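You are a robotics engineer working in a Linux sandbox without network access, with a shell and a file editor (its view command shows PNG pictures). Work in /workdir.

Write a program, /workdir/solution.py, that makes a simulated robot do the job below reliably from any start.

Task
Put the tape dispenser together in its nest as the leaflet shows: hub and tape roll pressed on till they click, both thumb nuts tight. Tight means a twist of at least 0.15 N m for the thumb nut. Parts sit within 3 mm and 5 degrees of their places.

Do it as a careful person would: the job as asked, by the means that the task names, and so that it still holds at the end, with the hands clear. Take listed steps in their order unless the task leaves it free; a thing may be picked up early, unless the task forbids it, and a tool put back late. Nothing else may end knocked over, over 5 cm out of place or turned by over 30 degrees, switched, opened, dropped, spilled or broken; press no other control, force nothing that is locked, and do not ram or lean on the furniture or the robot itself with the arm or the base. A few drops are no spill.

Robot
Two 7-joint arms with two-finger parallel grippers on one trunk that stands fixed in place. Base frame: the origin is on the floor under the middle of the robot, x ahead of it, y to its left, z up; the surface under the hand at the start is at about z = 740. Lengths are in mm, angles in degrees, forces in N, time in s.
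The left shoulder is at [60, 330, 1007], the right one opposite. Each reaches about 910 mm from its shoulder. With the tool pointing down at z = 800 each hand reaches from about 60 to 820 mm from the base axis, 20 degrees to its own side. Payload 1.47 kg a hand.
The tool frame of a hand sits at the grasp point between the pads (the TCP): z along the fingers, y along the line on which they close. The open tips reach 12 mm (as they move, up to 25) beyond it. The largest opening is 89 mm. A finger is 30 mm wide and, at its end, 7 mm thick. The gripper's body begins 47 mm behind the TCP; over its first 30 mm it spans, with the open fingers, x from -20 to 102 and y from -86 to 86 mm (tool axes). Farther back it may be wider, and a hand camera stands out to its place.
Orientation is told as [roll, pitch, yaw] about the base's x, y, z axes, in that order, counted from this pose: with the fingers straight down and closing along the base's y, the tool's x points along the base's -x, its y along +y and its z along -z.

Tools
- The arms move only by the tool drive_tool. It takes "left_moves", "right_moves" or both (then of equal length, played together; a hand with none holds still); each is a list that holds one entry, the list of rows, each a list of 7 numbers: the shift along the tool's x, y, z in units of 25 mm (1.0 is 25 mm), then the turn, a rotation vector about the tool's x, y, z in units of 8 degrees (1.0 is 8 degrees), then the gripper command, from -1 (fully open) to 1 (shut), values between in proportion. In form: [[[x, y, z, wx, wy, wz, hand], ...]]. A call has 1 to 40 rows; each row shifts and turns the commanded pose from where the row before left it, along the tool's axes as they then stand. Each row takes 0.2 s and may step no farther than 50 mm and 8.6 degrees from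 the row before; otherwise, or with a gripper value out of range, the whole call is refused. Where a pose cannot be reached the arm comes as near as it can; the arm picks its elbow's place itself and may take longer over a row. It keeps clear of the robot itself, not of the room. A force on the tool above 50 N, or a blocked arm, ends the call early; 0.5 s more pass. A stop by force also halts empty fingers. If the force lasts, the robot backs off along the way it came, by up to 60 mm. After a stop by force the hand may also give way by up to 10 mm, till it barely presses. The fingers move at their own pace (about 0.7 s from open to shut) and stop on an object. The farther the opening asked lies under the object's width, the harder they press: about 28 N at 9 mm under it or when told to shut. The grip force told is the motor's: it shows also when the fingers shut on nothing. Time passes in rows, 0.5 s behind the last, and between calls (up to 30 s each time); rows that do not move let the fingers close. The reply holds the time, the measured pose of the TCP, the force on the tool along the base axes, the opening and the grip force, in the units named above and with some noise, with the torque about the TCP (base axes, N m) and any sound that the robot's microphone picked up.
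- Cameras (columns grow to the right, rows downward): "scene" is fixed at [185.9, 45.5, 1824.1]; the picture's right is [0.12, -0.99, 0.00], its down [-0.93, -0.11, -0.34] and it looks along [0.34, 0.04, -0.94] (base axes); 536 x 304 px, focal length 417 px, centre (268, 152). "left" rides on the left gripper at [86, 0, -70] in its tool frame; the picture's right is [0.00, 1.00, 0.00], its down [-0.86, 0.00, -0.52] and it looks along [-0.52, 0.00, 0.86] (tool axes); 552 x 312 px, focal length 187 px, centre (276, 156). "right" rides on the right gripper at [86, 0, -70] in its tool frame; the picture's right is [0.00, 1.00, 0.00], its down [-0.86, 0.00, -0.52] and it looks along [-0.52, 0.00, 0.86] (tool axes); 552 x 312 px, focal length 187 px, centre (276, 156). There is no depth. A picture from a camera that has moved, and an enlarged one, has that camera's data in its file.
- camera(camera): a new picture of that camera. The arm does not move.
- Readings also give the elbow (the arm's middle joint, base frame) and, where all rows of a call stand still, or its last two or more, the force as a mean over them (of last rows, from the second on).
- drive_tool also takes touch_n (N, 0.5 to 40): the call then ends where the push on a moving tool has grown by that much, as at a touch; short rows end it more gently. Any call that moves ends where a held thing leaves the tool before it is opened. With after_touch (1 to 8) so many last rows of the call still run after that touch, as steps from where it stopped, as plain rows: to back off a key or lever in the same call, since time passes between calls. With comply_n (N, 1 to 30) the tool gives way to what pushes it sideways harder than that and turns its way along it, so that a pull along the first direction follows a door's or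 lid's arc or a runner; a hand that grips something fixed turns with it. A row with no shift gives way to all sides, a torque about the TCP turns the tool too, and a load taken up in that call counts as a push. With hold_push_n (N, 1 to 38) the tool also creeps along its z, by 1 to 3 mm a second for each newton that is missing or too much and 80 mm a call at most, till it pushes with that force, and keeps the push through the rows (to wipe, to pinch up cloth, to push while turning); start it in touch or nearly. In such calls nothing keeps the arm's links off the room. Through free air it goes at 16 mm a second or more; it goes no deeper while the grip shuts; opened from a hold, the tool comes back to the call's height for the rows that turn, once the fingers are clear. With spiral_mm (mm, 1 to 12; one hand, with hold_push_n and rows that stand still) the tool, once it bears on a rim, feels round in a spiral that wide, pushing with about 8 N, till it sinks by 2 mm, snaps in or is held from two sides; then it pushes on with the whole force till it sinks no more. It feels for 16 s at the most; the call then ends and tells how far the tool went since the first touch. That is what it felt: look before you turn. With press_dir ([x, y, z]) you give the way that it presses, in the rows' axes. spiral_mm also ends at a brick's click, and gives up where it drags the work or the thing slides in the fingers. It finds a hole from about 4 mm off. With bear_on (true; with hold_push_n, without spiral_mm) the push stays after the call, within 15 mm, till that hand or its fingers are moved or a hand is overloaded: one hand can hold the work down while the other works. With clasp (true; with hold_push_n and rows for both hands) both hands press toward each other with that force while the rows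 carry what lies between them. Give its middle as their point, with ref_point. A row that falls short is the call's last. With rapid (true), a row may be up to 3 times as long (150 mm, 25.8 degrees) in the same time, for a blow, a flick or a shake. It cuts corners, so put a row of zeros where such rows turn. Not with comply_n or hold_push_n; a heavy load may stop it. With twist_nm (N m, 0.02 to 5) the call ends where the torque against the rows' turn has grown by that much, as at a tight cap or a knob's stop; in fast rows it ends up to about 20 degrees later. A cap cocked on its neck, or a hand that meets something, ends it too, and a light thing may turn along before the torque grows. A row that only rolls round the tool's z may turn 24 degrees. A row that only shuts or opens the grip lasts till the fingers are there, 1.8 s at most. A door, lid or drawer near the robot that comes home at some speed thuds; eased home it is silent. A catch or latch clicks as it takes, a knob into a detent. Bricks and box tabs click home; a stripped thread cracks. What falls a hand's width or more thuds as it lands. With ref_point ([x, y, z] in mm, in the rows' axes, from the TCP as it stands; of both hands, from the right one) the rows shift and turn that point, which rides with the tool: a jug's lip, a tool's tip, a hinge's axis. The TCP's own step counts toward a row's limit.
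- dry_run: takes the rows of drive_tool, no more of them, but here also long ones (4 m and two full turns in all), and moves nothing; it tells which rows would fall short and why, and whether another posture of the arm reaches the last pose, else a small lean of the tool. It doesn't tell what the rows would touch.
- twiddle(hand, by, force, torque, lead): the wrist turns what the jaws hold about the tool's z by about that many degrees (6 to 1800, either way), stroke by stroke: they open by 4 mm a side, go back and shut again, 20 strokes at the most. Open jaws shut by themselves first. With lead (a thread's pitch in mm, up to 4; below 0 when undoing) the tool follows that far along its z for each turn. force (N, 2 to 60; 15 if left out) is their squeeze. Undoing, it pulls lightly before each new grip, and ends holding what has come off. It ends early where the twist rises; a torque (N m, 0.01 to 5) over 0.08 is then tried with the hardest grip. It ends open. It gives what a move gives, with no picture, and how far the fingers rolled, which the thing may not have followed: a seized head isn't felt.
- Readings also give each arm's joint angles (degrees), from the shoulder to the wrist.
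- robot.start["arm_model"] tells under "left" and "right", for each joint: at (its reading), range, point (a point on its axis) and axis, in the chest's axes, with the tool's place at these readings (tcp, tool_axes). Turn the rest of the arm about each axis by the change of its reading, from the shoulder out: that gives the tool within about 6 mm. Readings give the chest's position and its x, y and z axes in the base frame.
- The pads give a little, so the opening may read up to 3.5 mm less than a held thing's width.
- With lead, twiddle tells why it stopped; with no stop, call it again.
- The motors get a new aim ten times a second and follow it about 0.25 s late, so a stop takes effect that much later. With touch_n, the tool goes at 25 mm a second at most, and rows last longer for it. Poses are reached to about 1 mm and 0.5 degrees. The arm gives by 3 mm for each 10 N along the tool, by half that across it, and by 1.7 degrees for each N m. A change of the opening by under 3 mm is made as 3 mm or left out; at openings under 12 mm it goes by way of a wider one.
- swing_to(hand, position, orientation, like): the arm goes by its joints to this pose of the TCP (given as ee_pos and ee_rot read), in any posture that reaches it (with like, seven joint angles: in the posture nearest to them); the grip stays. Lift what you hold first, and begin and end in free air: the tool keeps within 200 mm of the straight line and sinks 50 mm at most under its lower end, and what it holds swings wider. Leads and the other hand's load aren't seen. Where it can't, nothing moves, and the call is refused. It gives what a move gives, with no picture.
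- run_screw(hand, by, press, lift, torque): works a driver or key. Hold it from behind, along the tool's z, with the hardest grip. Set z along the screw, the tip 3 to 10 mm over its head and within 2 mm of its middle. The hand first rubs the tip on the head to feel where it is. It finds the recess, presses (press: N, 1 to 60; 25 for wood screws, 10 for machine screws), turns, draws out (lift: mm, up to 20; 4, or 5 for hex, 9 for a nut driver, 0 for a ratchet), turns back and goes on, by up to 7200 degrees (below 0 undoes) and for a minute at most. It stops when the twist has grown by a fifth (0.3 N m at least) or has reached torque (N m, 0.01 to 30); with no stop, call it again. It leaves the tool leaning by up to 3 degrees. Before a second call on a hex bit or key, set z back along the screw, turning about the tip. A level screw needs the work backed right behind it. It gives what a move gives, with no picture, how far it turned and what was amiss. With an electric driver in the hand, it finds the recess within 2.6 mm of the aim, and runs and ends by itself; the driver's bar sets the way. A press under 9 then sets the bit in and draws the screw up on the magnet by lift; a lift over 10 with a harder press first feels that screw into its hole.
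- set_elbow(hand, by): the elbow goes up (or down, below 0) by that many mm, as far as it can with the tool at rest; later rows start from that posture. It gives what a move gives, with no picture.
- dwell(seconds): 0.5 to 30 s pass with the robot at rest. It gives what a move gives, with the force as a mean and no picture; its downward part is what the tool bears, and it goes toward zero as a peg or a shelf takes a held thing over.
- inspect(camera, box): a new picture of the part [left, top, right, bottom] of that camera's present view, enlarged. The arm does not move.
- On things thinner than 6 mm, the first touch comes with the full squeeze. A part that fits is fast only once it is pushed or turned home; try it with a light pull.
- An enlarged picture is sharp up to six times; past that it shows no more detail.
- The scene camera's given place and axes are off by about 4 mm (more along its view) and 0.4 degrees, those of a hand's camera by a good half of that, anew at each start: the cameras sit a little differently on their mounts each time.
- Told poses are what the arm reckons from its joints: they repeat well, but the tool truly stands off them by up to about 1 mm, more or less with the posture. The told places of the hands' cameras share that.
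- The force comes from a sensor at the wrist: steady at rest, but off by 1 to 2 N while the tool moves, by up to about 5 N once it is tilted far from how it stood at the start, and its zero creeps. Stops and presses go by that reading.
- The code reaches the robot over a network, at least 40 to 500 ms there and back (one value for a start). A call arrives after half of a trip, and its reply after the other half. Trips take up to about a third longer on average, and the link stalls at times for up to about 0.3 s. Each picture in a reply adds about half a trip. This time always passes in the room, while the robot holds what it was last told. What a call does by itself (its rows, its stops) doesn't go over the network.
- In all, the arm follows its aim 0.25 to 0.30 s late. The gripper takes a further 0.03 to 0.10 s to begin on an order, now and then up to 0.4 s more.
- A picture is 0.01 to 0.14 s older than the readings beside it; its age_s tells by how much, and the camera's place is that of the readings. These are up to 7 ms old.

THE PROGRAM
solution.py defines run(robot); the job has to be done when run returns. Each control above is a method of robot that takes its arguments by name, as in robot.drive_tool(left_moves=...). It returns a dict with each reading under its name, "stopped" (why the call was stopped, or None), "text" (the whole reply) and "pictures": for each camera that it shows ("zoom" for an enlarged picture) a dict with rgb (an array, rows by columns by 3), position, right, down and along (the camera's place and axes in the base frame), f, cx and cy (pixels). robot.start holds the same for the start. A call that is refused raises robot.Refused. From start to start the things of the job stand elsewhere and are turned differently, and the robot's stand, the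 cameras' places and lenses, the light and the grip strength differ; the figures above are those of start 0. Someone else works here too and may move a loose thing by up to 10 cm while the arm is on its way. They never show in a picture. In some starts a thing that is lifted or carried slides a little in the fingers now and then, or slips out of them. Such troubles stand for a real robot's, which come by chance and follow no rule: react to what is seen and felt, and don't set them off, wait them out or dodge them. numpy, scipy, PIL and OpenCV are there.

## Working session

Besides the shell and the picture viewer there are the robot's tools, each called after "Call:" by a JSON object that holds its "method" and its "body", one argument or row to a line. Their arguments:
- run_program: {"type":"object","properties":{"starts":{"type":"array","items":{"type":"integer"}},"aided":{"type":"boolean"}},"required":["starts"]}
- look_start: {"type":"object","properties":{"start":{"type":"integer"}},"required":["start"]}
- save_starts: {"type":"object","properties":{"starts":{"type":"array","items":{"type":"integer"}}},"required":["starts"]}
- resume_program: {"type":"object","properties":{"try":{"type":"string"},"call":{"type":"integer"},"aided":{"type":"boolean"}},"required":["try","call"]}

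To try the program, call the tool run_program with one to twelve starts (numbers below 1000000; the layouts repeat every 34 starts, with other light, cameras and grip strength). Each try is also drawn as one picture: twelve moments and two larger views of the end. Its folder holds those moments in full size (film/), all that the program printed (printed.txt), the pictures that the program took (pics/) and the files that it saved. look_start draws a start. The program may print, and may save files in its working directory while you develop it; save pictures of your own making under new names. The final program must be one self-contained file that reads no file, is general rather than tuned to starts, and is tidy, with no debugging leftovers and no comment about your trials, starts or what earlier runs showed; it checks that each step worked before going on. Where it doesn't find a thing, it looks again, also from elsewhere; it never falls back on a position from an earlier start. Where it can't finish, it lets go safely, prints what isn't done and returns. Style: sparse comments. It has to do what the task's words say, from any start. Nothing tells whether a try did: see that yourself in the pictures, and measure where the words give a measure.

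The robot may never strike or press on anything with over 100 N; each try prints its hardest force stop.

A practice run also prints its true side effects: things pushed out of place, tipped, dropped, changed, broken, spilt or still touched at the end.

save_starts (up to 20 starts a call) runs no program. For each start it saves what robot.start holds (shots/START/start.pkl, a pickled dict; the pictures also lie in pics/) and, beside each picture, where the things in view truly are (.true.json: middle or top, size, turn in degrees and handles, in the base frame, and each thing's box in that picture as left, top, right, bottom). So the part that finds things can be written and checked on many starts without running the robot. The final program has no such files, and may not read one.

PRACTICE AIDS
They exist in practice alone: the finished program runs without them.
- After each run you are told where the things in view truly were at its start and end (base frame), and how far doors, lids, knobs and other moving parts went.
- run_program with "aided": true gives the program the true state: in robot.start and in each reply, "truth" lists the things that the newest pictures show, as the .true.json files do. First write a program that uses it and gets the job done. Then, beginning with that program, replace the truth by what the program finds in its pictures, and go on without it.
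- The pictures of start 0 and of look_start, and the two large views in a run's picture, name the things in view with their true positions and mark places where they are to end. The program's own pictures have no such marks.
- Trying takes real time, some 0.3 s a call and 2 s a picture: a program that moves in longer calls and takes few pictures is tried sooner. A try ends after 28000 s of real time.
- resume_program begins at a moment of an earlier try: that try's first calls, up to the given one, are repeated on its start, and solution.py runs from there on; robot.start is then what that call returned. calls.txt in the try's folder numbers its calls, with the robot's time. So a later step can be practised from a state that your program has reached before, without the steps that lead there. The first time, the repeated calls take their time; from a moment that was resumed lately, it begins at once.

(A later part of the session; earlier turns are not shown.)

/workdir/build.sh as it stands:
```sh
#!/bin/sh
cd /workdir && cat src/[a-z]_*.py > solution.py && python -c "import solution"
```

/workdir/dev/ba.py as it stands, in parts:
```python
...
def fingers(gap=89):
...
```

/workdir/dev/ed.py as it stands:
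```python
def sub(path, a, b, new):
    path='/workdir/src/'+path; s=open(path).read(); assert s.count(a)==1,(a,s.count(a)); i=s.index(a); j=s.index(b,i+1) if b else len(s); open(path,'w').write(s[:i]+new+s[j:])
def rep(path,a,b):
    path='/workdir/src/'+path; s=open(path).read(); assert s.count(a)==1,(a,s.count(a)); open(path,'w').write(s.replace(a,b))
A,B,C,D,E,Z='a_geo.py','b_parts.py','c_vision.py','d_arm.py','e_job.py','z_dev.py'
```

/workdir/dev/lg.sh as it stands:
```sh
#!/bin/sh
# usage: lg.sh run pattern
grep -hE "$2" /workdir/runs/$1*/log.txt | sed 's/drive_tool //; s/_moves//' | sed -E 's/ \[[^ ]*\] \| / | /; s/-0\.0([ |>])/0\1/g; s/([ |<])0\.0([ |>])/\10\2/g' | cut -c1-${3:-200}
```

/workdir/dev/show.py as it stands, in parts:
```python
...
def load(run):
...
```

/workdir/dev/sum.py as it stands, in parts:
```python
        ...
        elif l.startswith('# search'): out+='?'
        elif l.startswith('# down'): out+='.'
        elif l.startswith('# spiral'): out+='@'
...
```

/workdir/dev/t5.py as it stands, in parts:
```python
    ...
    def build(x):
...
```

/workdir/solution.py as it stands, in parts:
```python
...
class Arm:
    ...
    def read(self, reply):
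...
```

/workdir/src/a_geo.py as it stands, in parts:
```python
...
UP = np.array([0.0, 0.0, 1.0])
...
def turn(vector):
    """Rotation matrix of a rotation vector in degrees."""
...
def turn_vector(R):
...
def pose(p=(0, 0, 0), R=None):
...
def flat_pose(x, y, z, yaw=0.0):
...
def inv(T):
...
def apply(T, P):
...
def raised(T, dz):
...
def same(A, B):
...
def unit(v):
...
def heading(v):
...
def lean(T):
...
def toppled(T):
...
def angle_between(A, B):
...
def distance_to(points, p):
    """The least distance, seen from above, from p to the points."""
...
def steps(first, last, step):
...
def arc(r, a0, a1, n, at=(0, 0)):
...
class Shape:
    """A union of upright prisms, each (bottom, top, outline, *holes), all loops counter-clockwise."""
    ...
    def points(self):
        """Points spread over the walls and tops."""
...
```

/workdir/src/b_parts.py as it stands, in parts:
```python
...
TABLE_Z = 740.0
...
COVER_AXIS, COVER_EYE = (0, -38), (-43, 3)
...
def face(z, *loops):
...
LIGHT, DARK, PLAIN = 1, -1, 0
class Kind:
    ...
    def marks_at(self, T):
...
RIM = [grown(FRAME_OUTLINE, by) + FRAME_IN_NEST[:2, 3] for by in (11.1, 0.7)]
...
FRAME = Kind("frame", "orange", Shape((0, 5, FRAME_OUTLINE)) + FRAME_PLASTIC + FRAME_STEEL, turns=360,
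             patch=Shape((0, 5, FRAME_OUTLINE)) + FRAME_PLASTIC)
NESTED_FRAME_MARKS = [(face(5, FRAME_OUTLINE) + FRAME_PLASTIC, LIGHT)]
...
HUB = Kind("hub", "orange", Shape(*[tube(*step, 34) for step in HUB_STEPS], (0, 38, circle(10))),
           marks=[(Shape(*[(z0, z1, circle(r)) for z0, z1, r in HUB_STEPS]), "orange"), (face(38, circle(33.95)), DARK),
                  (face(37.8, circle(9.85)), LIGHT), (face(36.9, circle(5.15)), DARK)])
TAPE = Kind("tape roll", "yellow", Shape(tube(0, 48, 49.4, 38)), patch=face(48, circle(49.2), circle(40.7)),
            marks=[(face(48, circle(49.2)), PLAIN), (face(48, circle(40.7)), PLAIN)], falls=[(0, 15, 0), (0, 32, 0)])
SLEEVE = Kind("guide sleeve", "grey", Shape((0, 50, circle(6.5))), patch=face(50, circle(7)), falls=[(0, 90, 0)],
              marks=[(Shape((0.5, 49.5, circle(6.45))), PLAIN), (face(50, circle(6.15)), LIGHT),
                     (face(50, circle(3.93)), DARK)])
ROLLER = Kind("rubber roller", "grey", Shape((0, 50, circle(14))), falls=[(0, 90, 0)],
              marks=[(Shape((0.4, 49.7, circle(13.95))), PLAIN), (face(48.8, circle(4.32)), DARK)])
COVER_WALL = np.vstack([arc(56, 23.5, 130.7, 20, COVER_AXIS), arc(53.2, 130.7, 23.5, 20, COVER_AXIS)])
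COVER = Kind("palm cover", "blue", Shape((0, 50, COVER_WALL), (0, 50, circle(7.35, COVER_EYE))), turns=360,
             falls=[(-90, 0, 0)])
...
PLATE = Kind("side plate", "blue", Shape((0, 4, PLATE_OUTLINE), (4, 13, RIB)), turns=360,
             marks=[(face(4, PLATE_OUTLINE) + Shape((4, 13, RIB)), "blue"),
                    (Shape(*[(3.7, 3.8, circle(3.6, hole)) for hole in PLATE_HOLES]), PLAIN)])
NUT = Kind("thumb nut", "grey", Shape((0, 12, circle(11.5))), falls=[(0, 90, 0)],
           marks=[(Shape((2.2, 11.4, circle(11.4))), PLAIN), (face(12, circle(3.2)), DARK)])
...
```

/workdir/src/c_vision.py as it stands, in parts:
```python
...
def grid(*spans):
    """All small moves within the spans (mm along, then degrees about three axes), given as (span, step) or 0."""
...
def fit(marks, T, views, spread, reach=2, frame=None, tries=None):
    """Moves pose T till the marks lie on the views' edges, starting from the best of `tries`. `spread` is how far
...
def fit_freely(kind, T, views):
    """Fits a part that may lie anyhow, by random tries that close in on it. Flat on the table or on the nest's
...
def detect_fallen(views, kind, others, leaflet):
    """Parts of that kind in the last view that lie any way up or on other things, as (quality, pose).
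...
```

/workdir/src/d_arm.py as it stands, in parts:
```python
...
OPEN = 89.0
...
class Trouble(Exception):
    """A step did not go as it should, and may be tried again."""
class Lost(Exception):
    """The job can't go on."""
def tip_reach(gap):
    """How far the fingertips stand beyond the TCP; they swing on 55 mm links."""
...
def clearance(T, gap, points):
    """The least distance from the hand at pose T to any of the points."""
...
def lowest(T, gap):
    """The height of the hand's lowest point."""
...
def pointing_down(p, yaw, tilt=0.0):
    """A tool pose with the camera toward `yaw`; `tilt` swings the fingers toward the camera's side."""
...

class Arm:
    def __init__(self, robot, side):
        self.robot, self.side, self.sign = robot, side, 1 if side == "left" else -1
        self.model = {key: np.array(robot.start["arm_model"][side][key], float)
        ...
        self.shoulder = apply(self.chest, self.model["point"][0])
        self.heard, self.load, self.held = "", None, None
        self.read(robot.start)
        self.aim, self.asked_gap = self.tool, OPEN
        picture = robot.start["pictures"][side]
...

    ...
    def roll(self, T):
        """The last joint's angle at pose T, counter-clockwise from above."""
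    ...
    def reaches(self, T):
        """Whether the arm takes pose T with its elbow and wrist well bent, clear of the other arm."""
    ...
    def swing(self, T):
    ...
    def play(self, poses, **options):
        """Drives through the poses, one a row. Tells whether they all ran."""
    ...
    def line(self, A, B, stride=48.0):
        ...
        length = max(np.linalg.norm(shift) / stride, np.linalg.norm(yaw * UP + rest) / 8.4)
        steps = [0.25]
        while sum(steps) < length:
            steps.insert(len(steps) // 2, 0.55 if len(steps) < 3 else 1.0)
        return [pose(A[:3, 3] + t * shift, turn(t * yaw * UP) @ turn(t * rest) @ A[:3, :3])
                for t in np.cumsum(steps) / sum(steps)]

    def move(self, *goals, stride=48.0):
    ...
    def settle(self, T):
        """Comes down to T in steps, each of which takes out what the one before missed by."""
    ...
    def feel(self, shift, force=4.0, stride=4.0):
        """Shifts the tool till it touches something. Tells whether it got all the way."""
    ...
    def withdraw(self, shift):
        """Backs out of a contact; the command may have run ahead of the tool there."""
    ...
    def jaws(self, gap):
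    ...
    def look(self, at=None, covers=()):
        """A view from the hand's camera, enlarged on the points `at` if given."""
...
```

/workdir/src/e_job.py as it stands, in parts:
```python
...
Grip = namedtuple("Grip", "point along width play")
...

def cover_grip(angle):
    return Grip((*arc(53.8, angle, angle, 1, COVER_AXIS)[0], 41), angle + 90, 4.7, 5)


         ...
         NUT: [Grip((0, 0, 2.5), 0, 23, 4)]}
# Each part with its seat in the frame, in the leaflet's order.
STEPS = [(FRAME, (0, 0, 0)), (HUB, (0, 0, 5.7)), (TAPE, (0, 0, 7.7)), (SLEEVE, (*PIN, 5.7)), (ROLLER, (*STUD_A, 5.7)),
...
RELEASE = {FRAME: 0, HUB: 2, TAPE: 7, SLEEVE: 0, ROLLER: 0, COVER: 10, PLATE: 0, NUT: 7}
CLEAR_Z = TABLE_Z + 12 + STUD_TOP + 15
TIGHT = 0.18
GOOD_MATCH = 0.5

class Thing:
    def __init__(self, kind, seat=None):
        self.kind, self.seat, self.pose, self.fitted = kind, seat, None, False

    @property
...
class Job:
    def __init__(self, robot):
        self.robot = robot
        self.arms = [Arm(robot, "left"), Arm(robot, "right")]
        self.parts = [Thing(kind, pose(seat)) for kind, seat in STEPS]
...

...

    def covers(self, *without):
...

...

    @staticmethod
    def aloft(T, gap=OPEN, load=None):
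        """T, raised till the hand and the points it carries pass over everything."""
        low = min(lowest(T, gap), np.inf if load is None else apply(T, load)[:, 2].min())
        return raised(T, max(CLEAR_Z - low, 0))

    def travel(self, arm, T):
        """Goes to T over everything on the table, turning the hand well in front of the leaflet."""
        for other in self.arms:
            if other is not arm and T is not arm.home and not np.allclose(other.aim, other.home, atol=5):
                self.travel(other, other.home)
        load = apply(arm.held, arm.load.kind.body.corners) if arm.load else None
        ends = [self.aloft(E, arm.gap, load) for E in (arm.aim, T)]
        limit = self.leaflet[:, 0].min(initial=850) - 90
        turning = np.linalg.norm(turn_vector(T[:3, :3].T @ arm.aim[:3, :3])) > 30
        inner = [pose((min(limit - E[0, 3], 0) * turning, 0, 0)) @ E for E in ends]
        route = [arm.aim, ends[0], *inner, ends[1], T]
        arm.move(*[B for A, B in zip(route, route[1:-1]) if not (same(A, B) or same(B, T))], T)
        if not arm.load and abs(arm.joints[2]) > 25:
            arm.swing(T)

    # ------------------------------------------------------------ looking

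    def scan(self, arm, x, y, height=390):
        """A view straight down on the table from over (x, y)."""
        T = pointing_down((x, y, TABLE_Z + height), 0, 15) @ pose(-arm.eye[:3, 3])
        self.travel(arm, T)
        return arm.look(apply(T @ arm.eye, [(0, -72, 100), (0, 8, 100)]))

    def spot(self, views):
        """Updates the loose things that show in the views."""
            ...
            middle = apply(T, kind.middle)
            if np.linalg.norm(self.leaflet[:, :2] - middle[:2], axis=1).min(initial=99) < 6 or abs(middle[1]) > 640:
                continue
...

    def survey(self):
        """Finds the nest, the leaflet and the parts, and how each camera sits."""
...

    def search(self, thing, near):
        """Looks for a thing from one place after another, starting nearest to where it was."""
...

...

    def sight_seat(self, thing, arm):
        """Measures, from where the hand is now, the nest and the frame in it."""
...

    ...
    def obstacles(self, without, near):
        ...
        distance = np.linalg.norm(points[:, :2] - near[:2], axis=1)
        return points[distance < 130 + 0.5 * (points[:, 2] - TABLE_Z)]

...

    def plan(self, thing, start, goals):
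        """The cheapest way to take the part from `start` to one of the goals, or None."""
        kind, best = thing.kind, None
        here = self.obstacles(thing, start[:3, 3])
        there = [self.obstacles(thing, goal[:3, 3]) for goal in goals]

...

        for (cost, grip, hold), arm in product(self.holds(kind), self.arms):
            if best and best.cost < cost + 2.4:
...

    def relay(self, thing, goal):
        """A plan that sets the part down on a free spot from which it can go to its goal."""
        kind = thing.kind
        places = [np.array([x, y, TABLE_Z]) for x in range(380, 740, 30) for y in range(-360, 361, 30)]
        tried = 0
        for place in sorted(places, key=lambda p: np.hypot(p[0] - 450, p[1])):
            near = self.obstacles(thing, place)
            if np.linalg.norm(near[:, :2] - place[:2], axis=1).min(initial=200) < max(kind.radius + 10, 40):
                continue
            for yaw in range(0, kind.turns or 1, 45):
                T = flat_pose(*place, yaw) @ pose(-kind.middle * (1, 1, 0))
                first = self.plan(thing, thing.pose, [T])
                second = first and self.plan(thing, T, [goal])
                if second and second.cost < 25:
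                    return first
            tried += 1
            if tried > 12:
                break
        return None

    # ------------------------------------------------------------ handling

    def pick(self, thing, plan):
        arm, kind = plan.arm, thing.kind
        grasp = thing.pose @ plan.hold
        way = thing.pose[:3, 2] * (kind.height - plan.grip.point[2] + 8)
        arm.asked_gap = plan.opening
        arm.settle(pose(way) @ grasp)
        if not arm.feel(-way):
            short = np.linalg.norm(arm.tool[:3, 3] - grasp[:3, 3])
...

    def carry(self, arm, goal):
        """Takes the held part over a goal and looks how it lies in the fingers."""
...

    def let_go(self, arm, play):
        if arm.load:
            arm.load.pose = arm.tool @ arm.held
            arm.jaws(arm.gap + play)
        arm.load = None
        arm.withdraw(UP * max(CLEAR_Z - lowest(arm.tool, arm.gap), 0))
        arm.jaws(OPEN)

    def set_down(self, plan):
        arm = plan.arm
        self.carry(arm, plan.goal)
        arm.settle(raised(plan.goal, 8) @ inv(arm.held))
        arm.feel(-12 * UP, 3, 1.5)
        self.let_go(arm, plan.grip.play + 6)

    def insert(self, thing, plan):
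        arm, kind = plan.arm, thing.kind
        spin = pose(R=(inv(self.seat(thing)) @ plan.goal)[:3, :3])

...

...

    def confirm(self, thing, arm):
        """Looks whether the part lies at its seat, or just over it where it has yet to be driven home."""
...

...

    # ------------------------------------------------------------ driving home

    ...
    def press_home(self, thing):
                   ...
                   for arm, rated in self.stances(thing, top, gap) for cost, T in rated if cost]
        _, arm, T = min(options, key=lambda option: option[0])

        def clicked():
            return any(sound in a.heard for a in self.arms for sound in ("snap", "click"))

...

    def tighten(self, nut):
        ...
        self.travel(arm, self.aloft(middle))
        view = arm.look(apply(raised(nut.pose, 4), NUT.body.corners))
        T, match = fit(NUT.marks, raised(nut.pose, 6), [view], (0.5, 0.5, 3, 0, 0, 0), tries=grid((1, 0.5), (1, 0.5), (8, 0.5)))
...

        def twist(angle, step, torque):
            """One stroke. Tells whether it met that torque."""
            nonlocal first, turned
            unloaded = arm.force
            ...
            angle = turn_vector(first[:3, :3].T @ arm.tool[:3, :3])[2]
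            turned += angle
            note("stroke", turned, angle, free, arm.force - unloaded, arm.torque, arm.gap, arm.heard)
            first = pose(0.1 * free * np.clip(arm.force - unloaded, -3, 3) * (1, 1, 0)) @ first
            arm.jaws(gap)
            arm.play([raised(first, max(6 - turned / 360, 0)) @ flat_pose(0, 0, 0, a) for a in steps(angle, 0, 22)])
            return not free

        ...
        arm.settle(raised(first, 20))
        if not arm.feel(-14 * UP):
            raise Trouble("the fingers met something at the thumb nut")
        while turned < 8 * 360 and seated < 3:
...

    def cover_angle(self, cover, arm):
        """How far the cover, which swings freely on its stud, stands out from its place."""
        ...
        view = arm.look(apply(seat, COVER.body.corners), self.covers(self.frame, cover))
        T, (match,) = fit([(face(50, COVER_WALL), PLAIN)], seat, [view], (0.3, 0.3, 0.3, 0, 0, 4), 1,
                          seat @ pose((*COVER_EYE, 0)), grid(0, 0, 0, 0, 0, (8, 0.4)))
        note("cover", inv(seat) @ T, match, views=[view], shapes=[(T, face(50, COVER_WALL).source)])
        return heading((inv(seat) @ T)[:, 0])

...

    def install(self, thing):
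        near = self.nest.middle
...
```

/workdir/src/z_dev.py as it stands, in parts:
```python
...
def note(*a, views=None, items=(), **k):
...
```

```bash
cd /workdir/dev && cat > /tmp/e3.py <<'EOF'
from ed import *
rep(D,'class Arm:','''def tilt_of(T):
    return 180 - lean(T)


def straightened(T):
    """The nearest tool pose with the fingers straight down."""
    return pose(T[:3, 3], turn(unit(np.cross(UP, T[:3, 2])) * tilt_of(T)) @ T[:3, :3])


class Arm:''')
rep(D,'''        self.heard, self.load, self.held = "", None, None
''','''        self.heard, self.load, self.held, self.balked = "", None, None, []
''')
rep(D,'''        steps = [0.25]
        while sum(steps) < length:
            steps.insert(len(steps) // 2, 0.55 if len(steps) < 3 else 1.0)
''','''        paces = [0.25]
        while sum(paces) < length:
            paces.insert(len(paces) // 2, 0.55 if len(paces) < 3 else 1.0)
''')
rep(D,'np.cumsum(steps) / sum(steps)]','np.cumsum(paces) / sum(paces)]')

rep(E,'''def cover_grip(angle):
    return Grip((*arc(53.8, angle, angle, 1, COVER_AXIS)[0], 41), angle + 90, 4.7, 5)
''','''def cover_grip(angle, radius=53.8, z=41, width=4.7):
    return Grip((*arc(radius, angle, angle, 1, COVER_AXIS)[0], z), angle + 90, width, 5)
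''')
rep(E,'''# Each part with its seat''','''# The grip on a toppled part, and how far past its point a corner of the fingers reaches.
RIGHTING = {SLEEVE: (Grip((0, 0, 28), 0, 13, 5), 4.8), ROLLER: (Grip((0, 0, 28), 0, 28, 6), 12),
            COVER: (cover_grip(30, 54.4, 32, 3.2), 10), NUT: (Grip((0, 0, 2.5), 0, 23, 4), 9.8)}
# Each part with its seat''')
rep(E,'''        self.kind, self.seat, self.pose, self.fitted = kind, seat, None, False
''','''        self.kind, self.seat, self.pose = kind, seat, None
        self.fitted, self.done, self.turned = False, False, 0
''')
sub(E,'        turning = np.linalg.norm(turn_vector(T[:3','        route = ','''        inner = []
        if angle_between(T, arm.aim) > 30:
            inner = [pose((min(limit - E[0, 3], 0), 0, 0)) @ E for E in ends]
            erect = [self.aloft(straightened(E), arm.gap, load) for E in inner]
            inner = [S if tilt_of(E) > 22 and arm.reaches(S) else E for E, S in zip(inner, erect)]
''')
rep(E,'if np.linalg.norm(self.leaflet[:, :2] - middle[:2], axis=1).min(initial=99) < 6 or','if distance_to(self.leaflet, middle) < 6 or')
sub(E,'    def search(self','    def sight_seat','''    def examine(self, kind, T):
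        """Looks closely, from three sides, whether a part lies at about T. Gives the quality and its pose."""
        middle, views = apply(T, kind.middle), []
        arm = min(self.arms, key=lambda a: np.linalg.norm(a.shoulder - middle) + 100 * same(a.aim, a.home))
        away = (middle - arm.shoulder) * (1, 1, 0)
        back = max(np.linalg.norm(away) - 690, middle[0] + 100 - self.leaflet[:, 0].min(initial=850), 0)
        over = flat_pose(*middle[:2], TABLE_Z + 240, heading(away))
        for x, y in ((-40, 70), (-40, -70), (30, 0)):
            self.travel(arm, over @ pointing_down((x - back, y, 0), 0, 15) @ pose(-arm.eye[:3, 3]))
            views.append(arm.look(middle + grid(*[(kind.radius + 5,) * 2] * 3)[:, :3]))
        quality, T = fit_freely(kind, T, views)
        note("examine", kind.name, quality, T, views=views, items=[(T, kind)])
        return quality, T

    def search(self, thing, near):
        """Looks for a part from one place after another, starting nearest to where it was."""
        kind, seat = thing.kind, self.seat(thing)
        others = [(t.pose, t.kind.body) for t in self.parts if t.pose is not None and t.kind.colour == kind.colour]
        others += [(self.nest.pose, Shape((12, 17, *RIM)))] * (kind.colour == "grey")
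        places = [(x, y) for x in (380, 500, 620, 740) for y in range(-450, 451, 100)]
        views, refuted, guesses = [], [], [(1, raised(seat, 6))] * int(distance_to(near, seat[:3, 3]) < 60)
        for x, y in sorted(places, key=lambda p: np.hypot(*(p - near[:2]))):
            side = y + 110 * np.sign(near[1])
            views.append(self.scan(self.arms[int(side < 0)], x, y, 350))
            self.spot(views[-1:])
            note("search", kind.name, x, y, views=views[-1:], items=[(t.pose, t.kind) for t in self.things if t.pose is not None])
            guesses += detect_fallen(views, kind, others, self.leaflet) if thing.pose is None else [(1, thing.pose)]
            thing.pose = None
            for quality, T in sorted(guesses, key=lambda guess: -guess[0]):
                if quality < max(0.7 - 0.05 * len(views), 0.35) or distance_to(refuted, apply(T, kind.middle)) < 4:
                    continue
                refuted.append(apply(T, kind.middle))
                quality, T = self.examine(kind, T)
                if quality > GOOD_MATCH:
                    off = (inv(seat) @ T)[:3, 3]
                    thing.fitted = np.hypot(*off[:2]) < 3 and off[2] < 3 * RELEASE[kind] + 3 and lean(T) < 5
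                    thing.pose = seat if thing.fitted else T
                    return
        raise Lost(f"the {kind.name} was not found")

    def sight(self, thing, plan):
        """Measures a part from over its grasp. Tells whether the plan still holds."""
        arm, kind = plan.arm, thing.kind
        over = self.aloft(plan.start @ plan.hold)
        aside = pose(-60 * unit(over[:3, 0] * (1, 1, 0))) @ over
        if not self.rate(arm, aside, OPEN, self.leaflet, 10):
            aside = pose(-50 * unit((over[:3, 3] - arm.shoulder) * (1, 1, 0))) @ over
        views = []
        for T in (aside, over):
            self.travel(arm, T)
            views.append(arm.look(thing.corners))
        wide = arm.look()
        tilt = 8 if kind is PLATE or 1 < lean(plan.start) % 90 < 89 else 0
        spread = (6, 6, 4 if tilt else 1.5, tilt, tilt, 5 if kind.turns or toppled(plan.start) else 0)
        T, match = fit(kind.marks_at(plan.start), plan.start, views, spread, 4, pose(thing.middle),
                       grid((8, 0.8), (8, 0.8), (3, 1.5)))
        note("sight", kind.name, T, inv(plan.start) @ T, match, views=views + [wide], items=[(T, kind)])
        self.spot([wide])
        thing.pose = T if match.min() > GOOD_MATCH - 0.1 * toppled(T) else None
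        return thing.pose is T and self.rate(arm, T @ plan.hold, plan.opening, self.obstacles(thing, thing.middle))

    def in_hand(self, arm):
        """Measures how the held part lies in the fingers."""
        kind, expected = arm.load.kind, arm.tool @ arm.held
        if arm.gap < 1:
            raise Trouble(f"the {kind.name} slipped out")
        view = arm.look(apply(expected, kind.body.corners))
        for tries in (grid(0, (1.5, 0.75), (9, 0.6), 0, (8, 2)), grid((4, 1), (1, 1), (18, 1), 0, (21, 3))):
            T, (match,) = fit(kind.marks_at(expected), expected, [view], (0.6, 1, 2, 0.5, 1.5, 1), 2,
                              arm.tool @ pose((0, 0, 17)), tries)
            note("in hand", pose((0, 0, -17)) @ inv(arm.tool) @ T @ inv(arm.held) @ pose((0, 0, 17)), match, arm.gap, views=[view], items=[(T, kind)], held=arm.held, tool=arm.tool)
            if match > GOOD_MATCH - 0.1:
                arm.held = inv(arm.tool) @ T
                return

''')
rep(E,'return points[distance < 130 + 0.5 * (points[:, 2] - TABLE_Z)]','return points[distance < 130 + 1.3 * (points[:, 2] - TABLE_Z)]')
sub(E,'''    @staticmethod
    def spins''','    def plan(self','''    @staticmethod
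    def righting_holds(kind):
        """Slanted holds, with which a hand can have the part both lying and standing; two more only move it."""
        (grip, bite), found = RIGHTING[kind], []
        for yaw, tilt in product((0, 180) if kind.turns else (0,), (-35, -27, 55, 63, 70, 90, -90)):
            ahead = np.sign(tilt) * (bite - 15 * np.cos(np.radians(tilt)))
            tip = flat_pose(*grip.point, grip.along + yaw) @ pointing_down((ahead, 0, 0), 0, tilt)
            found.append((0, grip, tip @ pose((0, 0, -tip_reach(grip.width)))))
        return found

    @staticmethod
    def spins(kind, T):
        """The poses in which the part lies just as at T."""
        ends = [T] + [T @ pose(kind.height * UP, turn((0, 180, 0)))] * int(toppled(T) and kind in (SLEEVE, ROLLER))
        return [E @ flat_pose(0, 0, 0, yaw) for E in ends for yaw in range(0, 1 if kind.turns else 360, 15)]

    @staticmethod
    def rate(arm, T, gap, points, least=0.5, lift=0):
        """The cost of having the hand at T and `lift` over it, or None where it can't be."""
        if tilt_of(T) > 72 or not (arm.reaches(T) and arm.reaches(raised(T, lift))):
            return None
        room = clearance(T, gap, points[points[:, 2] > lowest(T, gap) - 10])
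        balks = sum(angle_between(T, B) < 20 and distance_to(B[:3, 3], T[:3, 3]) < 70 for B in arm.balked)
        cost = (arm.roll(T) / 100) ** 2 + max(tilt_of(T) - 40, 0) / 5 + 12 / min(room + 1, 10) + 10 * balks
        return cost if room > least else None

''')
rep(E,'''in product(self.holds(kind), self.arms):''','''in product(holds, self.arms):''')
rep(E,'''        kind, best = thing.kind, None
''','''        kind, best = thing.kind, None
        holds = self.righting_holds(kind) if toppled(start) and kind in RIGHTING else self.holds(kind)
''')
sub(E,'    def relay(self','    # ------------------------------------------------------------ handling','''    def relay(self, thing, goal):
        """A plan that stands the part on a free spot from which it can go to its goal, or else one that lays
        a toppled part where it can be stood up."""
        kind = thing.kind
        taken = np.vstack([apply(t.pose, t.kind.body.points) for t in self.things if t.pose is not None])
        places = [np.array([x, y, TABLE_Z]) for x in range(380, 740, 40) for y in range(-360, 361, 40)]
        places = [place for place in places if distance_to(taken, place) > max(kind.radius + 10, 40)]
        centre = (450, 0.5 * thing.middle[1] * toppled(thing.pose))
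        places = sorted(places, key=lambda p: distance_to(p, centre) - min(distance_to(taken, p), 120))[:12]
        for rest, place in product(kind.rests[:1 + toppled(thing.pose)], places):
            standing = [kind.lying(kind.rests[0], place, yaw) for yaw in range(0, kind.turns or 1, 45)]
            lifts = (0, 6, 12) if kind is NUT and toppled(thing.pose) else (0,)
            if rest is kind.rests[0]:
                legs = [([raised(T, lift)], T, [goal]) for lift in lifts for T in standing]
            else:
                lying = [kind.lying(rest, place, yaw) for yaw in range(0, 360, 90)]
                legs = [([T], T, [raised(S, lifts[-1]) for S in standing]) for T in lying]
            for puts, T, onward in legs:
                first = self.plan(thing, thing.pose, puts)
                second = first and self.plan(thing, T, onward)
                if second and second.cost < 25:
                    return first
        return None

''')
rep(E,'''        way = thing.pose[:3, 2] * (kind.height - plan.grip.point[2] + 8)
''','''        way = thing.pose[:3, 2] * (kind.height - plan.grip.point[2] + 8)
        if toppled(thing.pose):
            way = 35 * unit(UP - grasp[2, 1] * grasp[:3, 1])
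''')
sub(E,'    def let_go(self','    def insert','''    def let_go(self, arm, play):
        if arm.gap < OPEN - 5 and play:
            arm.jaws(arm.gap + play)
        arm.load = None
        if lowest(arm.tool, arm.gap) < CLEAR_Z - 2:
            arm.withdraw(UP * (CLEAR_Z - lowest(arm.tool, arm.gap)))
        if arm.asked_gap < OPEN or arm.gap < OPEN - 5:
            arm.jaws(OPEN)

    def set_down(self, arm, goal):
        thing = arm.load
        self.carry(arm, goal)
        arm.settle(raised(goal, 8) @ inv(arm.held))
        arm.feel(-12 * UP, 3, 1.5)
        self.let_go(arm, 10)
        thing.pose = raised(goal, TABLE_Z - apply(goal, thing.kind.body.corners)[:, 2].min())

''')
sub(E,'    def confirm(self','    # ------------------------------------------------------------ driving','''    def rise(self, thing, arm):
        """Looks how far over its seat a part lies. A part that isn't there counts as loose again."""
        kind, seat = thing.kind, self.seat(thing)
        marks = NESTED_FRAME_MARKS if kind is FRAME else kind.marks
        pivot = seat @ pose((*COVER_EYE, 0)) if kind is COVER else seat
        above = apply(seat, kind.middle + 120 * UP)
        for elsewhere in (False, True):
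            if elsewhere:
                self.travel(arm, pointing_down(above, heading(above - arm.shoulder)) @ pose((60, 0, 0)))
            view = arm.look(apply(seat, kind.body.corners), self.covers(self.frame, thing))
            T, (match,) = fit(marks, seat, [view], (0.5, 0.5, 4, 0.2, 0.2, 3 if kind.turns else 0), 3, pivot,
                              grid((1, 1), (1, 1), (20, 1), 0, 0, (6, 1.5) if kind is COVER else 0))
            note("confirm", inv(seat) @ T, match, views=[view], items=[(T, kind)])
            if match > GOOD_MATCH - 0.15:
                thing.fitted = True
                thing.pose = flat_pose(*T[:2, 3], seat[2, 3], heading(T[:, 0])) if kind is FRAME else seat
                return T[2, 3] - seat[2, 3]
        thing.fitted = False
        raise Trouble(f"the {kind.name} is not at its seat")

    def bring(self, thing):
        """One pick of the part, which takes it to its seat or to a spot on the way there."""
        goal = raised(self.seat(thing), RELEASE[thing.kind])
        plan = not toppled(thing.pose) and self.plan(thing, thing.pose, [goal])
        relay = (not plan or plan.cost > 33 or lean(thing.pose) > 20) and self.relay(thing, goal)
        plan = relay or plan
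        if not plan:
            raise Trouble(f"no hand can take the {thing.kind.name}")
        note("plan", thing.kind.name, "relay" if relay else "", plan.cost, plan.arm.side, plan.grip.along, tilt_of(plan.hold), plan.opening, plan.goal)
        if not self.sight(thing, plan):
            return
        self.pick(thing, plan)
        if relay:
            self.set_down(plan.arm, plan.goal)
        else:
            self.insert(thing, plan)
            self.rise(thing, plan.arm)

''')
rep(E,'''        _, arm, T = min(options, key=lambda option: option[0])

        def clicked''','''        if not options:
            raise Lost(f"no hand can press the {kind.name}")
        _, arm, T = min(options, key=lambda option: option[0])

        def clicked''')
sub(E,'''        view = arm.look(apply(raised(nut.pose, 4)''','        def twist','''        first = middle @ flat_pose(0, 0, 0, -stroke / 2)

''')
rep(E,'nonlocal first, turned','nonlocal first')
rep(E,'''            turned += angle
            note("stroke", turned,''','''            nut.turned += angle
            note("stroke", nut.turned,''')
rep(E,'''            arm.play([raised(first, max(6 - turned / 360, 0)) @ flat_pose(0, 0, 0, a) for a in steps(angle, 0, 22)])
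''','''            arm.play([raised(first, thread_left()) @ flat_pose(0, 0, 0, a) for a in steps(angle, 0, 22)])
''')
rep(E,'''        def twist(angle''','''        def thread_left():
            return max(THREAD - nut.turned / 360, 0)

        def twist(angle''')
rep(E,'TIGHT = 0.18\n','THREAD = 6  # turns of 1 mm that a thumb nut runs down\nTIGHT = 0.18\n')
sub(E,'''        if not arm.feel(-14 * UP):
            raise Trouble("the fingers met something at the thumb nut")''','    def cover_angle','''        if not arm.feel((thread_left() - 20) * UP):
            raise Trouble("the fingers met something at the thumb nut")
        limit, stalls = nut.turned + 8 * 360, 0
        while nut.turned < limit and stalls < 6:
            if twist(stroke, 23 if thread_left() > 1 else 6, 0.12):
                stalls += 1
                for _ in range(3):
                    twist(14, 2, 0.35)
                if twist(30, 2, TIGHT):
                    self.let_go(arm, 0)
                    if self.rise(nut, arm) < 2 or thread_left() < 0.5:
                        return
                    break
        raise Trouble("the thumb nut does not get tight")

''')
rep(E,'T, (match,) = fit([(face(50, COVER_WALL), PLAIN)]','T, _ = fit([(face(50, COVER_WALL), PLAIN)]')
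rep(E,'''                          seat @ pose((*COVER_EYE, 0)), grid(0, 0, 0, 0, 0, (8, 0.4)))
        note("cover", inv(seat) @ T, match,''','''                   seat @ pose((*COVER_EYE, 0)), grid(0, 0, 0, 0, 0, (8, 0.4)))
        note("cover", inv(seat) @ T, _,''')
sub(E,'    def install(self',None,'''    def recover(self, thing):
        """Frees the hands after a setback; a part that is still held goes back to where it lay."""
        for arm in self.arms:
            if not (arm.load and arm.gap < 1):
                arm.balked.append(arm.tool)
            if arm.load and arm.gap > 1:
                arm.withdraw(10 * UP)
                self.set_down(arm, thing.pose)
            elif arm.load:
                thing.pose = arm.tool @ arm.held
            self.let_go(arm, 0)

    def install(self, thing):
        near, setback = self.nest.middle, None
        for _ in range(10):
            try:
                if setback:
                    self.recover(thing)
                if thing.pose is not None:
                    near = thing.middle
                if not thing.fitted and (setback or thing.pose is None):
                    thing.pose = setback = None
                    self.search(thing, near)
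                    near = thing.middle
                if not thing.fitted:
                    self.bring(thing)
                if thing.fitted:
                    finish = {HUB: self.press_home, TAPE: self.press_home, COVER: self.align_cover, NUT: self.tighten}
                    if thing.kind in finish:
                        finish[thing.kind](thing)
                    for arm in self.arms:
                        arm.heard = ""
                    thing.done = True
                    return
            except self.setbacks as trouble:
                note("TROUBLE", trouble, "" if isinstance(trouble, Trouble) else _tb.format_exc())
                setback = trouble
        raise Lost(setback or f"the {thing.kind.name} could not be fitted")

    def begin(self):
        for arm in self.arms:
            y = arm.sign * np.clip(arm.sign * arm.tool[1, 3], 300, 450)
            arm.move(pose((400, y, TABLE_Z + 320), arm.tool[:3, :3]))
        for arm in self.arms:
            arm.swing(arm.home)
        self.survey()

    def do(self):
        try:
            self.begin()
        except self.setbacks:
            note("TROUBLE", _tb.format_exc())
            self.begin()
        for thing in self.parts:
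            self.install(thing)
        cover = next(thing for thing in self.parts if thing.kind is COVER)
        cover.done = False  # tightening can shake it out of place
        self.install(cover)

    def park(self):
        """Puts down what is still held and takes the hands away."""
        for arm in sorted(self.arms, key=lambda a: not a.load):
            try:
                if arm.load:
                    self.recover(arm.load)
                self.let_go(arm, 0)
                self.travel(arm, arm.home)
            except self.setbacks as trouble:
                print(f"The {arm.side} arm is not parked: {trouble}.")


def run(robot):
    job = Job(robot)
    try:
        job.do()
    except (Lost, *job.setbacks) as trouble:
        note("Lost:", trouble)
        print(f"Stopped: {trouble}.")
    job.park()
    left = [thing.kind.name for thing in job.parts if not thing.done]
    print(f"Not done: {', '.join(left)}." if left else "The dispenser is assembled.")
''')
rep(E,'''        self.robot = robot
        self.arms''','''        self.setbacks = (Trouble, robot.Refused, ValueError, cv2.error)
        self.arms''')
EOF
PYTHONPATH=. python /tmp/e3.py && cd .. && ./build.sh && grep -n "pose((-50, 0, 0))" src/e_job.py; dev/lg.sh 019_start34 '^# (nut|confirm)' 100; python - <<'EOF'
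import re,glob
v=[]
for f in glob.glob('/workdir/runs/019*/log.txt'):
    for l in open(f):
        if l.startswith('# nut'): v.append(re.findall(r'-?[\d.]+',l)[3])
print(v)
EOF
```

```text
527:        self.travel(arm, pointing_down(above, heading(above - arm.shoulder)) @ pose((-50, 0, 0)))
# confirm <-0.4 0 0.7|0 0 -0.1> 0.90 @4
# confirm <-0.1 -0.4 2.1|0 0 0> 0.88 @9
# confirm <0.3 0.3 1.8|0 0.1 0> 0.96 @14
# confirm <-0.3 0.1 1.2|0 -0.1 0> 0.80 @19
# confirm <0 -0.1 -0.6|0 0.1 0> 0.65 @24
# confirm <0.3 1.4 0.2|0.1 0.1 1.1> 0.90 @29
# confirm <0.6 0.7 0.8|0 0.0 -0.2> 0.77 @38
# confirm <-0.1 0.1 6.8|0 0 0> 0.81 @43
# nut 63 <-0.2 0 6.3|0 0 0> [0.84] @44
# confirm <0.4 0.3 6.9|0 0 0> 0.83 @49
# nut 144 <0.4 0.6 6.9|0 0 0.0> [0.83] @50
['6.5', '7.3', '6.4', '7.0', '6.3', '6.7', '6.6', '7.3', '5.8', '6.6', '5.7', '6.5', '6.8', '7.1', '6.6', '7.4', '6.9', '7.2', '5.9', '6.5', '6.3', '6.9']
```

```bash
cd /workdir/dev && cat > /tmp/e4.py <<'EOF'
from ed import *
rep(E,'''    def let_go(self, arm, play):
        if arm.gap < OPEN - 5 and play:''','''    @staticmethod
    def let_go(arm, play=5):
        if arm.asked_gap == 0 and arm.gap > 1:''')
s=open('/workdir/src/'+E).read().replace('self.let_go(arm, 0)','self.let_go(arm)'); open('/workdir/src/'+E,'w').write(s)
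rep(E,'''                    off = (inv(seat) @ T)[:3, 3]
                    thing.fitted = np.hypot(*off[:2]) < 3 and off[2] < 3 * RELEASE[kind] + 3 and lean(T) < 5
''','''                    off, slack = (inv(seat) @ T)[:3, 3], 20 if kind in (HUB, TAPE, NUT) else 2.5
                    thing.fitted = np.hypot(*off[:2]) < 3 and off[2] < slack and lean(T) < 2.5
''')
EOF
PYTHONPATH=. python /tmp/e4.py && cd .. && cat > dropbuild.sh <<'EOF'
#!/bin/sh
cd /workdir && ./build.sh && cat dev/drop_hook.py >> solution.py && echo "DROP_P=dict($1)" >> solution.py
EOF
chmod +x dropbuild.sh; mv dropbuild.sh dev/; dev/dropbuild.sh "frame=.3,hub=.4,roll=.5,sleeve=1,roller=1,cover=1,plate=.5,nut=.7"
python - <<'EOF'
s=open('/workdir/dev/sum.py').read()
s=s.replace("        elif l.startswith('# down')","        elif l.startswith('# examine'): out+='{%s z%.0f}'%(lambda m:(m[1],float(m[2])))(re.search(r' (-?[\\d.]+) <\\S+ \\S+ ([\\d.]+)',l))\n        elif l.startswith('# Lost'): out+=' ###'+l[2:90].strip()\n        elif l.startswith('# down')")
open('/workdir/dev/sum.py','w').write(s)
EOF
```

```text
(no output)
```

Call:
{"method": "run_program", "body": {
  "starts": [57,58,59],
  "aided": true
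}}

```text
start 57: the program ran to its end; ended at 1181 s after 671 calls; force stops 0; side effects: none; picture: runs/021_start57/film.png
truly, at the start (base frame, mm): dispenser frame middle [520.0, 312.0, 776.0], turned 14.0 degrees; guide sleeve middle [668.0, -18.0, 765.0], turned 153.0 degrees; rubber roller middle [648.0, 351.0, 765.0], turned 93.0 degrees; palm cover middle [793.0, 94.0, 765.0], turned 109.0 degrees; side plate middle [637.0, 112.0, 758.0], turned -150.0 degrees; roll hub middle [831.0, -237.0, 759.0], turned -143.0 degrees; spare tape roll middle [448.0, -136.0, 764.0], turned -132.0 degrees; thumb nut middle [619.0, -73.0, 746.0], turned -31.0 degrees; thumb nut middle [441.0, -301.0, 746.0], turned 50.0 degrees; plate rest middle [760.0, -80.0, 747.0], turned -90.0 degrees
truly, at the end (base frame, mm): dispenser frame middle [420.0, 40.0, 776.0], turned -1.0 degrees; guide sleeve middle [668.0, -18.0, 765.0], turned 153.0 degrees; rubber roller middle [648.0, 351.0, 765.0], turned 93.0 degrees; palm cover middle [793.0, 94.0, 765.0], turned 109.0 degrees; side plate middle [644.0, 111.0, 758.0], turned -151.0 degrees; roll hub middle [831.0, -237.0, 759.0], turned -143.0 degrees; spare tape roll middle [448.0, -136.0, 764.0], turned -132.0 degrees; thumb nut middle [619.0, -73.0, 746.0], turned -31.0 degrees; thumb nut middle [441.0, -301.0, 746.0], turned 50.0 degrees
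Stopped: the frame could not be fitted.
Not done: frame, hub, tape roll, guide sleeve, rubber roller, palm cover, side plate, thumb nut, thumb nut.

start 58: the program ran to its end; ended at 1080 s after 757 calls; force stops 0; side effects: none; picture: runs/021_start58/film.png
truly, at the start (base frame, mm): dispenser frame middle [620.0, 277.0, 776.0], turned -95.0 degrees; guide sleeve middle [557.0, 83.0, 765.0], turned 2.0 degrees; rubber roller middle [519.0, 316.0, 765.0], turned 52.0 degrees; palm cover middle [768.0, 88.0, 765.0], turned 150.0 degrees; side plate middle [626.0, -90.0, 746.0], turned 120.0 degrees; roll hub middle [833.0, -240.0, 759.0], turned -111.0 degrees; spare tape roll middle [699.0, -345.0, 764.0], turned -180.0 degrees; thumb nut middle [517.0, -91.0, 746.0], turned -166.0 degrees; thumb nut middle [725.0, -211.0, 746.0], turned -83.0 degrees
truly, at the end (base frame, mm): dispenser frame middle [643.0, 91.0, 788.0], turned -90.0 degrees; guide sleeve middle [595.0, 120.0, 783.0], turned -14.0 degrees; rubber roller middle [607.0, 144.0, 783.0], turned -12.0 degrees; palm cover middle [845.0, 31.0, 765.0], turned 107.0 degrees; side plate middle [644.0, 131.0, 816.0], turned -90.0 degrees; roll hub middle [640.0, 65.0, 777.0], turned -67.0 degrees; spare tape roll middle [640.0, 65.0, 784.0], turned -180.0 degrees; thumb nut middle [607.0, 144.0, 824.0], turned 92.0 degrees; thumb nut middle [681.0, 108.0, 825.0], turned -167.0 degrees
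solution.py:1446: UserWarning: Gimbal lock detected. Setting third angle to zero since it is not possible to uniquely determine all angles.
  _LOG.append('# ' + ' '.join(_fmt(x) for x in a) + (' @%d' % len(_NOTES) if views else ''))
Not done: palm cover.

start 59: the program ran to its end; ended at 1638 s after 925 calls; force stops 0; side effects: none; picture: runs/021_start59/film.png
truly, at the start (base frame, mm): dispenser frame middle [393.0, 242.0, 776.0], turned 73.0 degrees; guide sleeve middle [789.0, -109.0, 765.0], turned 7.0 degrees; rubber roller middle [718.0, 351.0, 765.0], turned -10.0 degrees; palm cover middle [749.0, 41.0, 765.0], turned -135.0 degrees; side plate middle [671.0, -116.0, 758.0], turned -102.0 degrees; roll hub middle [487.0, -201.0, 759.0], turned -40.0 degrees; spare tape roll middle [678.0, -249.0, 764.0], turned 88.0 degrees; thumb nut middle [747.0, -359.0, 746.0], turned -147.0 degrees; thumb nut middle [692.0, -368.0, 746.0], turned 90.0 degrees
truly, at the end (base frame, mm): dispenser frame middle [593.0, 41.0, 788.0], turned -90.0 degrees; guide sleeve middle [788.0, -121.0, 746.0], turned -58.0 degrees; rubber roller middle [556.0, 93.0, 783.0], turned 102.0 degrees; palm cover middle [757.0, -8.0, 758.0], turned -125.0 degrees; side plate middle [593.0, 81.0, 816.0], turned -90.0 degrees; roll hub middle [590.0, 15.0, 777.0], turned -9.0 degrees; spare tape roll middle [590.0, 15.0, 784.0], turned 118.0 degrees; thumb nut middle [789.0, -22.0, 746.0], turned -83.0 degrees; thumb nut middle [556.0, 93.0, 824.0], turned 102.0 degrees
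solution.py:1446: UserWarning: Gimbal lock detected. Setting third angle to zero since it is not possible to uniquely determine all angles.
  _LOG.append('# ' + ' '.join(_fmt(x) for x in a) + (' @%d' % len(_NOTES) if views else ''))
Not done: guide sleeve, palm cover, thumb nut.
```

```bash
cd /workdir && python dev/sum.py 021 | sed 's/[a-z]* arm was stopped: DROPPED/DROP/g' | cut -c1-1200; dev/lg.sh 021_start57 '^# (plan|sight|in hand)' 150 | head -9;  dev/lg.sh 021_start58 '^# (plan|sight|examine) palm' 150 | head -6; dev/lg.sh 021_start59 '^# (plan|sight|examine) (palm|guide|thumb)' 150 | awk '{k=$2$3; if (n[k]++<3) print}'
```

```text
021:57  FRAMEl !DROP!??{0.87 z740} FRAMEl..@.@.@ !frame does not go on!?{0.88 z740} FRAMEl..@ !left arm fell short!?{0.87 z740} FRAMEl..@.@.@ !frame does not go on!?{0.87 z740} FRAMEl..@.@.@ !frame does not go on!?{0.87 z740} FRAMEl..@.@.@ !frame does not go on!?{0.88 z740} FRAMEl..@.@.@ !frame does not go on!?{0.87 z740} FRAMEl..@.@.@ !frame does not go on!?{0.87 z740} FRAMEl..@.@.@ !frame does not go on!?{0.87 z740} FRAME*l ###Lost: the frame could not be fitted ###Lost: the frame could not be fitted
021:58  FRAMEl !DROP!?{0.29 z752}{0.75 z758} FRAMEl. HUBr20. ROLLr !DROP!?{0.98 z740} ROLLr. SLEEVEl. ROLLERl<thud> !DROP!??{0.93 z754} ROLLER*l35[z-2 p3 m0.8] ROLLERl. COVERl10?{0.06 z740}??????????????????????????????????????? ###Lost: the palm cover was not found PLATEl10<thud> !DROP!?{0.94 z740} PLATEl10. NUTl<thud> !DROP!?{0.81 z740} NUTl[z-2 p4 m0.8]..@ NUTr20<thud> !DROP!???{0.00 z752}?{0.77 z752} NUT*r27[z0 p-3 m0.8] NUTl. !no hand can take palm cover!?{0.05 z752}??????????????????????????????????????? ###Lost: the palm cover was not found
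021:59  FRAMEl. HUBr. ROLLr. SLEEVEr20 !DROP!??{0.39 z746}?????{0.22 z740}?????{0.12 z746}???????????????{0.00 z740}??????????{0.00 z739}{0.31 z746}??{0.27 z758}{0.30 z746}{0.00 z735}?{0.35 z746}{0.22 z746} ###Lost: the guide sleeve was not found ROLLERl<thud> !DROP!?{0.16 z752}?????????{0.85 z754} ROLLER*l55 ROLLERr. COVERl10<thud> !DROP!???{0.23 z758}????????????????????????????????????? ###Lost: the palm cover was not found PLATEl<thud> !DROP!?{0.93 z740} PLATEr[z0 p-5 m0.7]. NUTr<thud> !DROP!?{0.83 z740} NUTr. NUTr !DROP!?{0.27 z804}???{0.14 z740}??{0.13 z764}?????????????????????????????????? ###Lost: the thumb nut was not found?{0.21 z740}???????{0.22 z758}???????????????????????????????? ###Lost: the palm cover was not found
# plan frame  2.89 left 51 0.00 23.90 <639.5 63.5 752.0|0 0 -89.8>
# sight frame <545.8 313.5 740.6|0 0 14.1> <0.2 0 0.6|0 0 0.2> [0.67 0.92] @1
# plan frame  2.47 left 51 0.00 23.90 <639.5 63.5 752.0|0 0 -89.8>
# sight frame <545.6 292.3 740.6|0 0 -32.0> <0 -0.3 0.6|0 0.0 -0.3> [0.89 0.92] @5
# in hand <0.2 0.5 0.1|0.2 0.1 0.4> 0.83 6.10 @6
# in hand <0.1 0.1 0.2|0 -0.3 -0.1> 0.86 6.10 @7
# in hand <0.2 0 -0.3|0 -0.3 0.1> 0.87 6.10 @8
# in hand <0 0 -0.1|-0.1 -0.2 -0.1> 0.85 6.10 @9
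# in hand <0 -0.1 -0.3|0 -0.5 0> 0.86 6.10 @10
# plan palm cover  23.01 left 155 10.00 22.70 <677.5 64.9 767.7|0 0 -90.0>
# sight palm cover <767.7 87.0 740.0|0 0 150.1> <0 0.0 0|0.0 0 0.0> [0.23 0.14] @38
# examine palm cover 0.06 <844.8 30.3 740.0|0 0 107.3> @40
# examine palm cover 0.05 <840.5 30.0 752.0|0 0 109.0> @113
# plan guide sleeve  28.24 right 0 20.00 31 <545.1 69.4 757.7|0 0 -45.0>
# sight guide sleeve <788.8 -109.4 740.1|0 0 150.0> <-0.2 0.1 0.1|0 0 0> [0.75 0.76] @15
# examine guide sleeve 0.39 <736.5 -35.0 746.5|-2.2 90.0 17.3> @18
# examine guide sleeve 0.22 <631.0 54.6 740.0|0 0 -1.5> @24
# examine guide sleeve 0.12 <737.1 -35.5 746.5|-19.3 90.0 0> @30
# plan palm cover  25.97 left 140 10.00 22.70 <627.8 14.5 767.7|0 0 -90.0>
# sight palm cover <749.7 41.0 739.8|0 0 -134.7> <-0.3 0 -0.2|0 0 0> [0.91 0.87] @87
# examine palm cover 0.23 <738.6 7.0 758.0|-90.0 0 -123.5> @91
# plan thumb nut  2.67 right 0 0.00 41 <556.4 92.8 819.5|0 0 0.3>
# sight thumb nut <693.1 -368.4 741.2|0 0 0> <0.1 0.1 1.2|0 0 0> [0.82 0.84] @137
# examine thumb nut 0.83 <685.2 -381.9 740.0|0 0 2.8> @139
# plan thumb nut  2.67 right 0 0.00 41 <556.4 92.8 819.5|0 0 0.3>
# sight thumb nut <685.2 -382.0 739.8|0 0 -12.2> <-0.1 -0.1 -0.2|0 0 0> [0.81 0.80] @140
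# plan thumb nut  2.49 right 0 0.00 41 <630.6 57.4 819.5|0 0.0 59.9>
# sight thumb nut <748.2 -359.0 741.9|0 0 0> <0.3 -0.6 1.9|0 0 0> [0.82 0.81] @145
# examine thumb nut 0.27 <629.7 62.5 803.5|-3.3 15.6 -95.5> @147
# examine thumb nut 0.14 <789.4 -22.6 740.0|0 0 3.6> @151
# examine palm cover 0.21 <623.0 16.8 740.0|0 0 -93.4> @190
# examine palm cover 0.22 <738.5 7.2 758.0|-90.0 0 -123.9> @198
```

```bash
cd /workdir/dev && python show.py 021_start58 38,40 && cp a.png b.png && python show.py 021_start59 91,151 && python -c "
import cv2,numpy as np
a,b=cv2.imread('b.png'),cv2.imread('a.png'); c=np.vstack([a,b]); cv2.imwrite('a.png',cv2.resize(c,None,fx=.7,fy=.7,interpolation=cv2.INTER_AREA))"; ls ../runs/021_start57/film | head -20
```

```text
00_0s.png
01_41s.png
02_63s.png
03_103s.png
04_146s.png
05_233s.png
06_338s.png
07_443s.png
08_614s.png
09_892s.png
10_1004s.png
11_1181s.png
```

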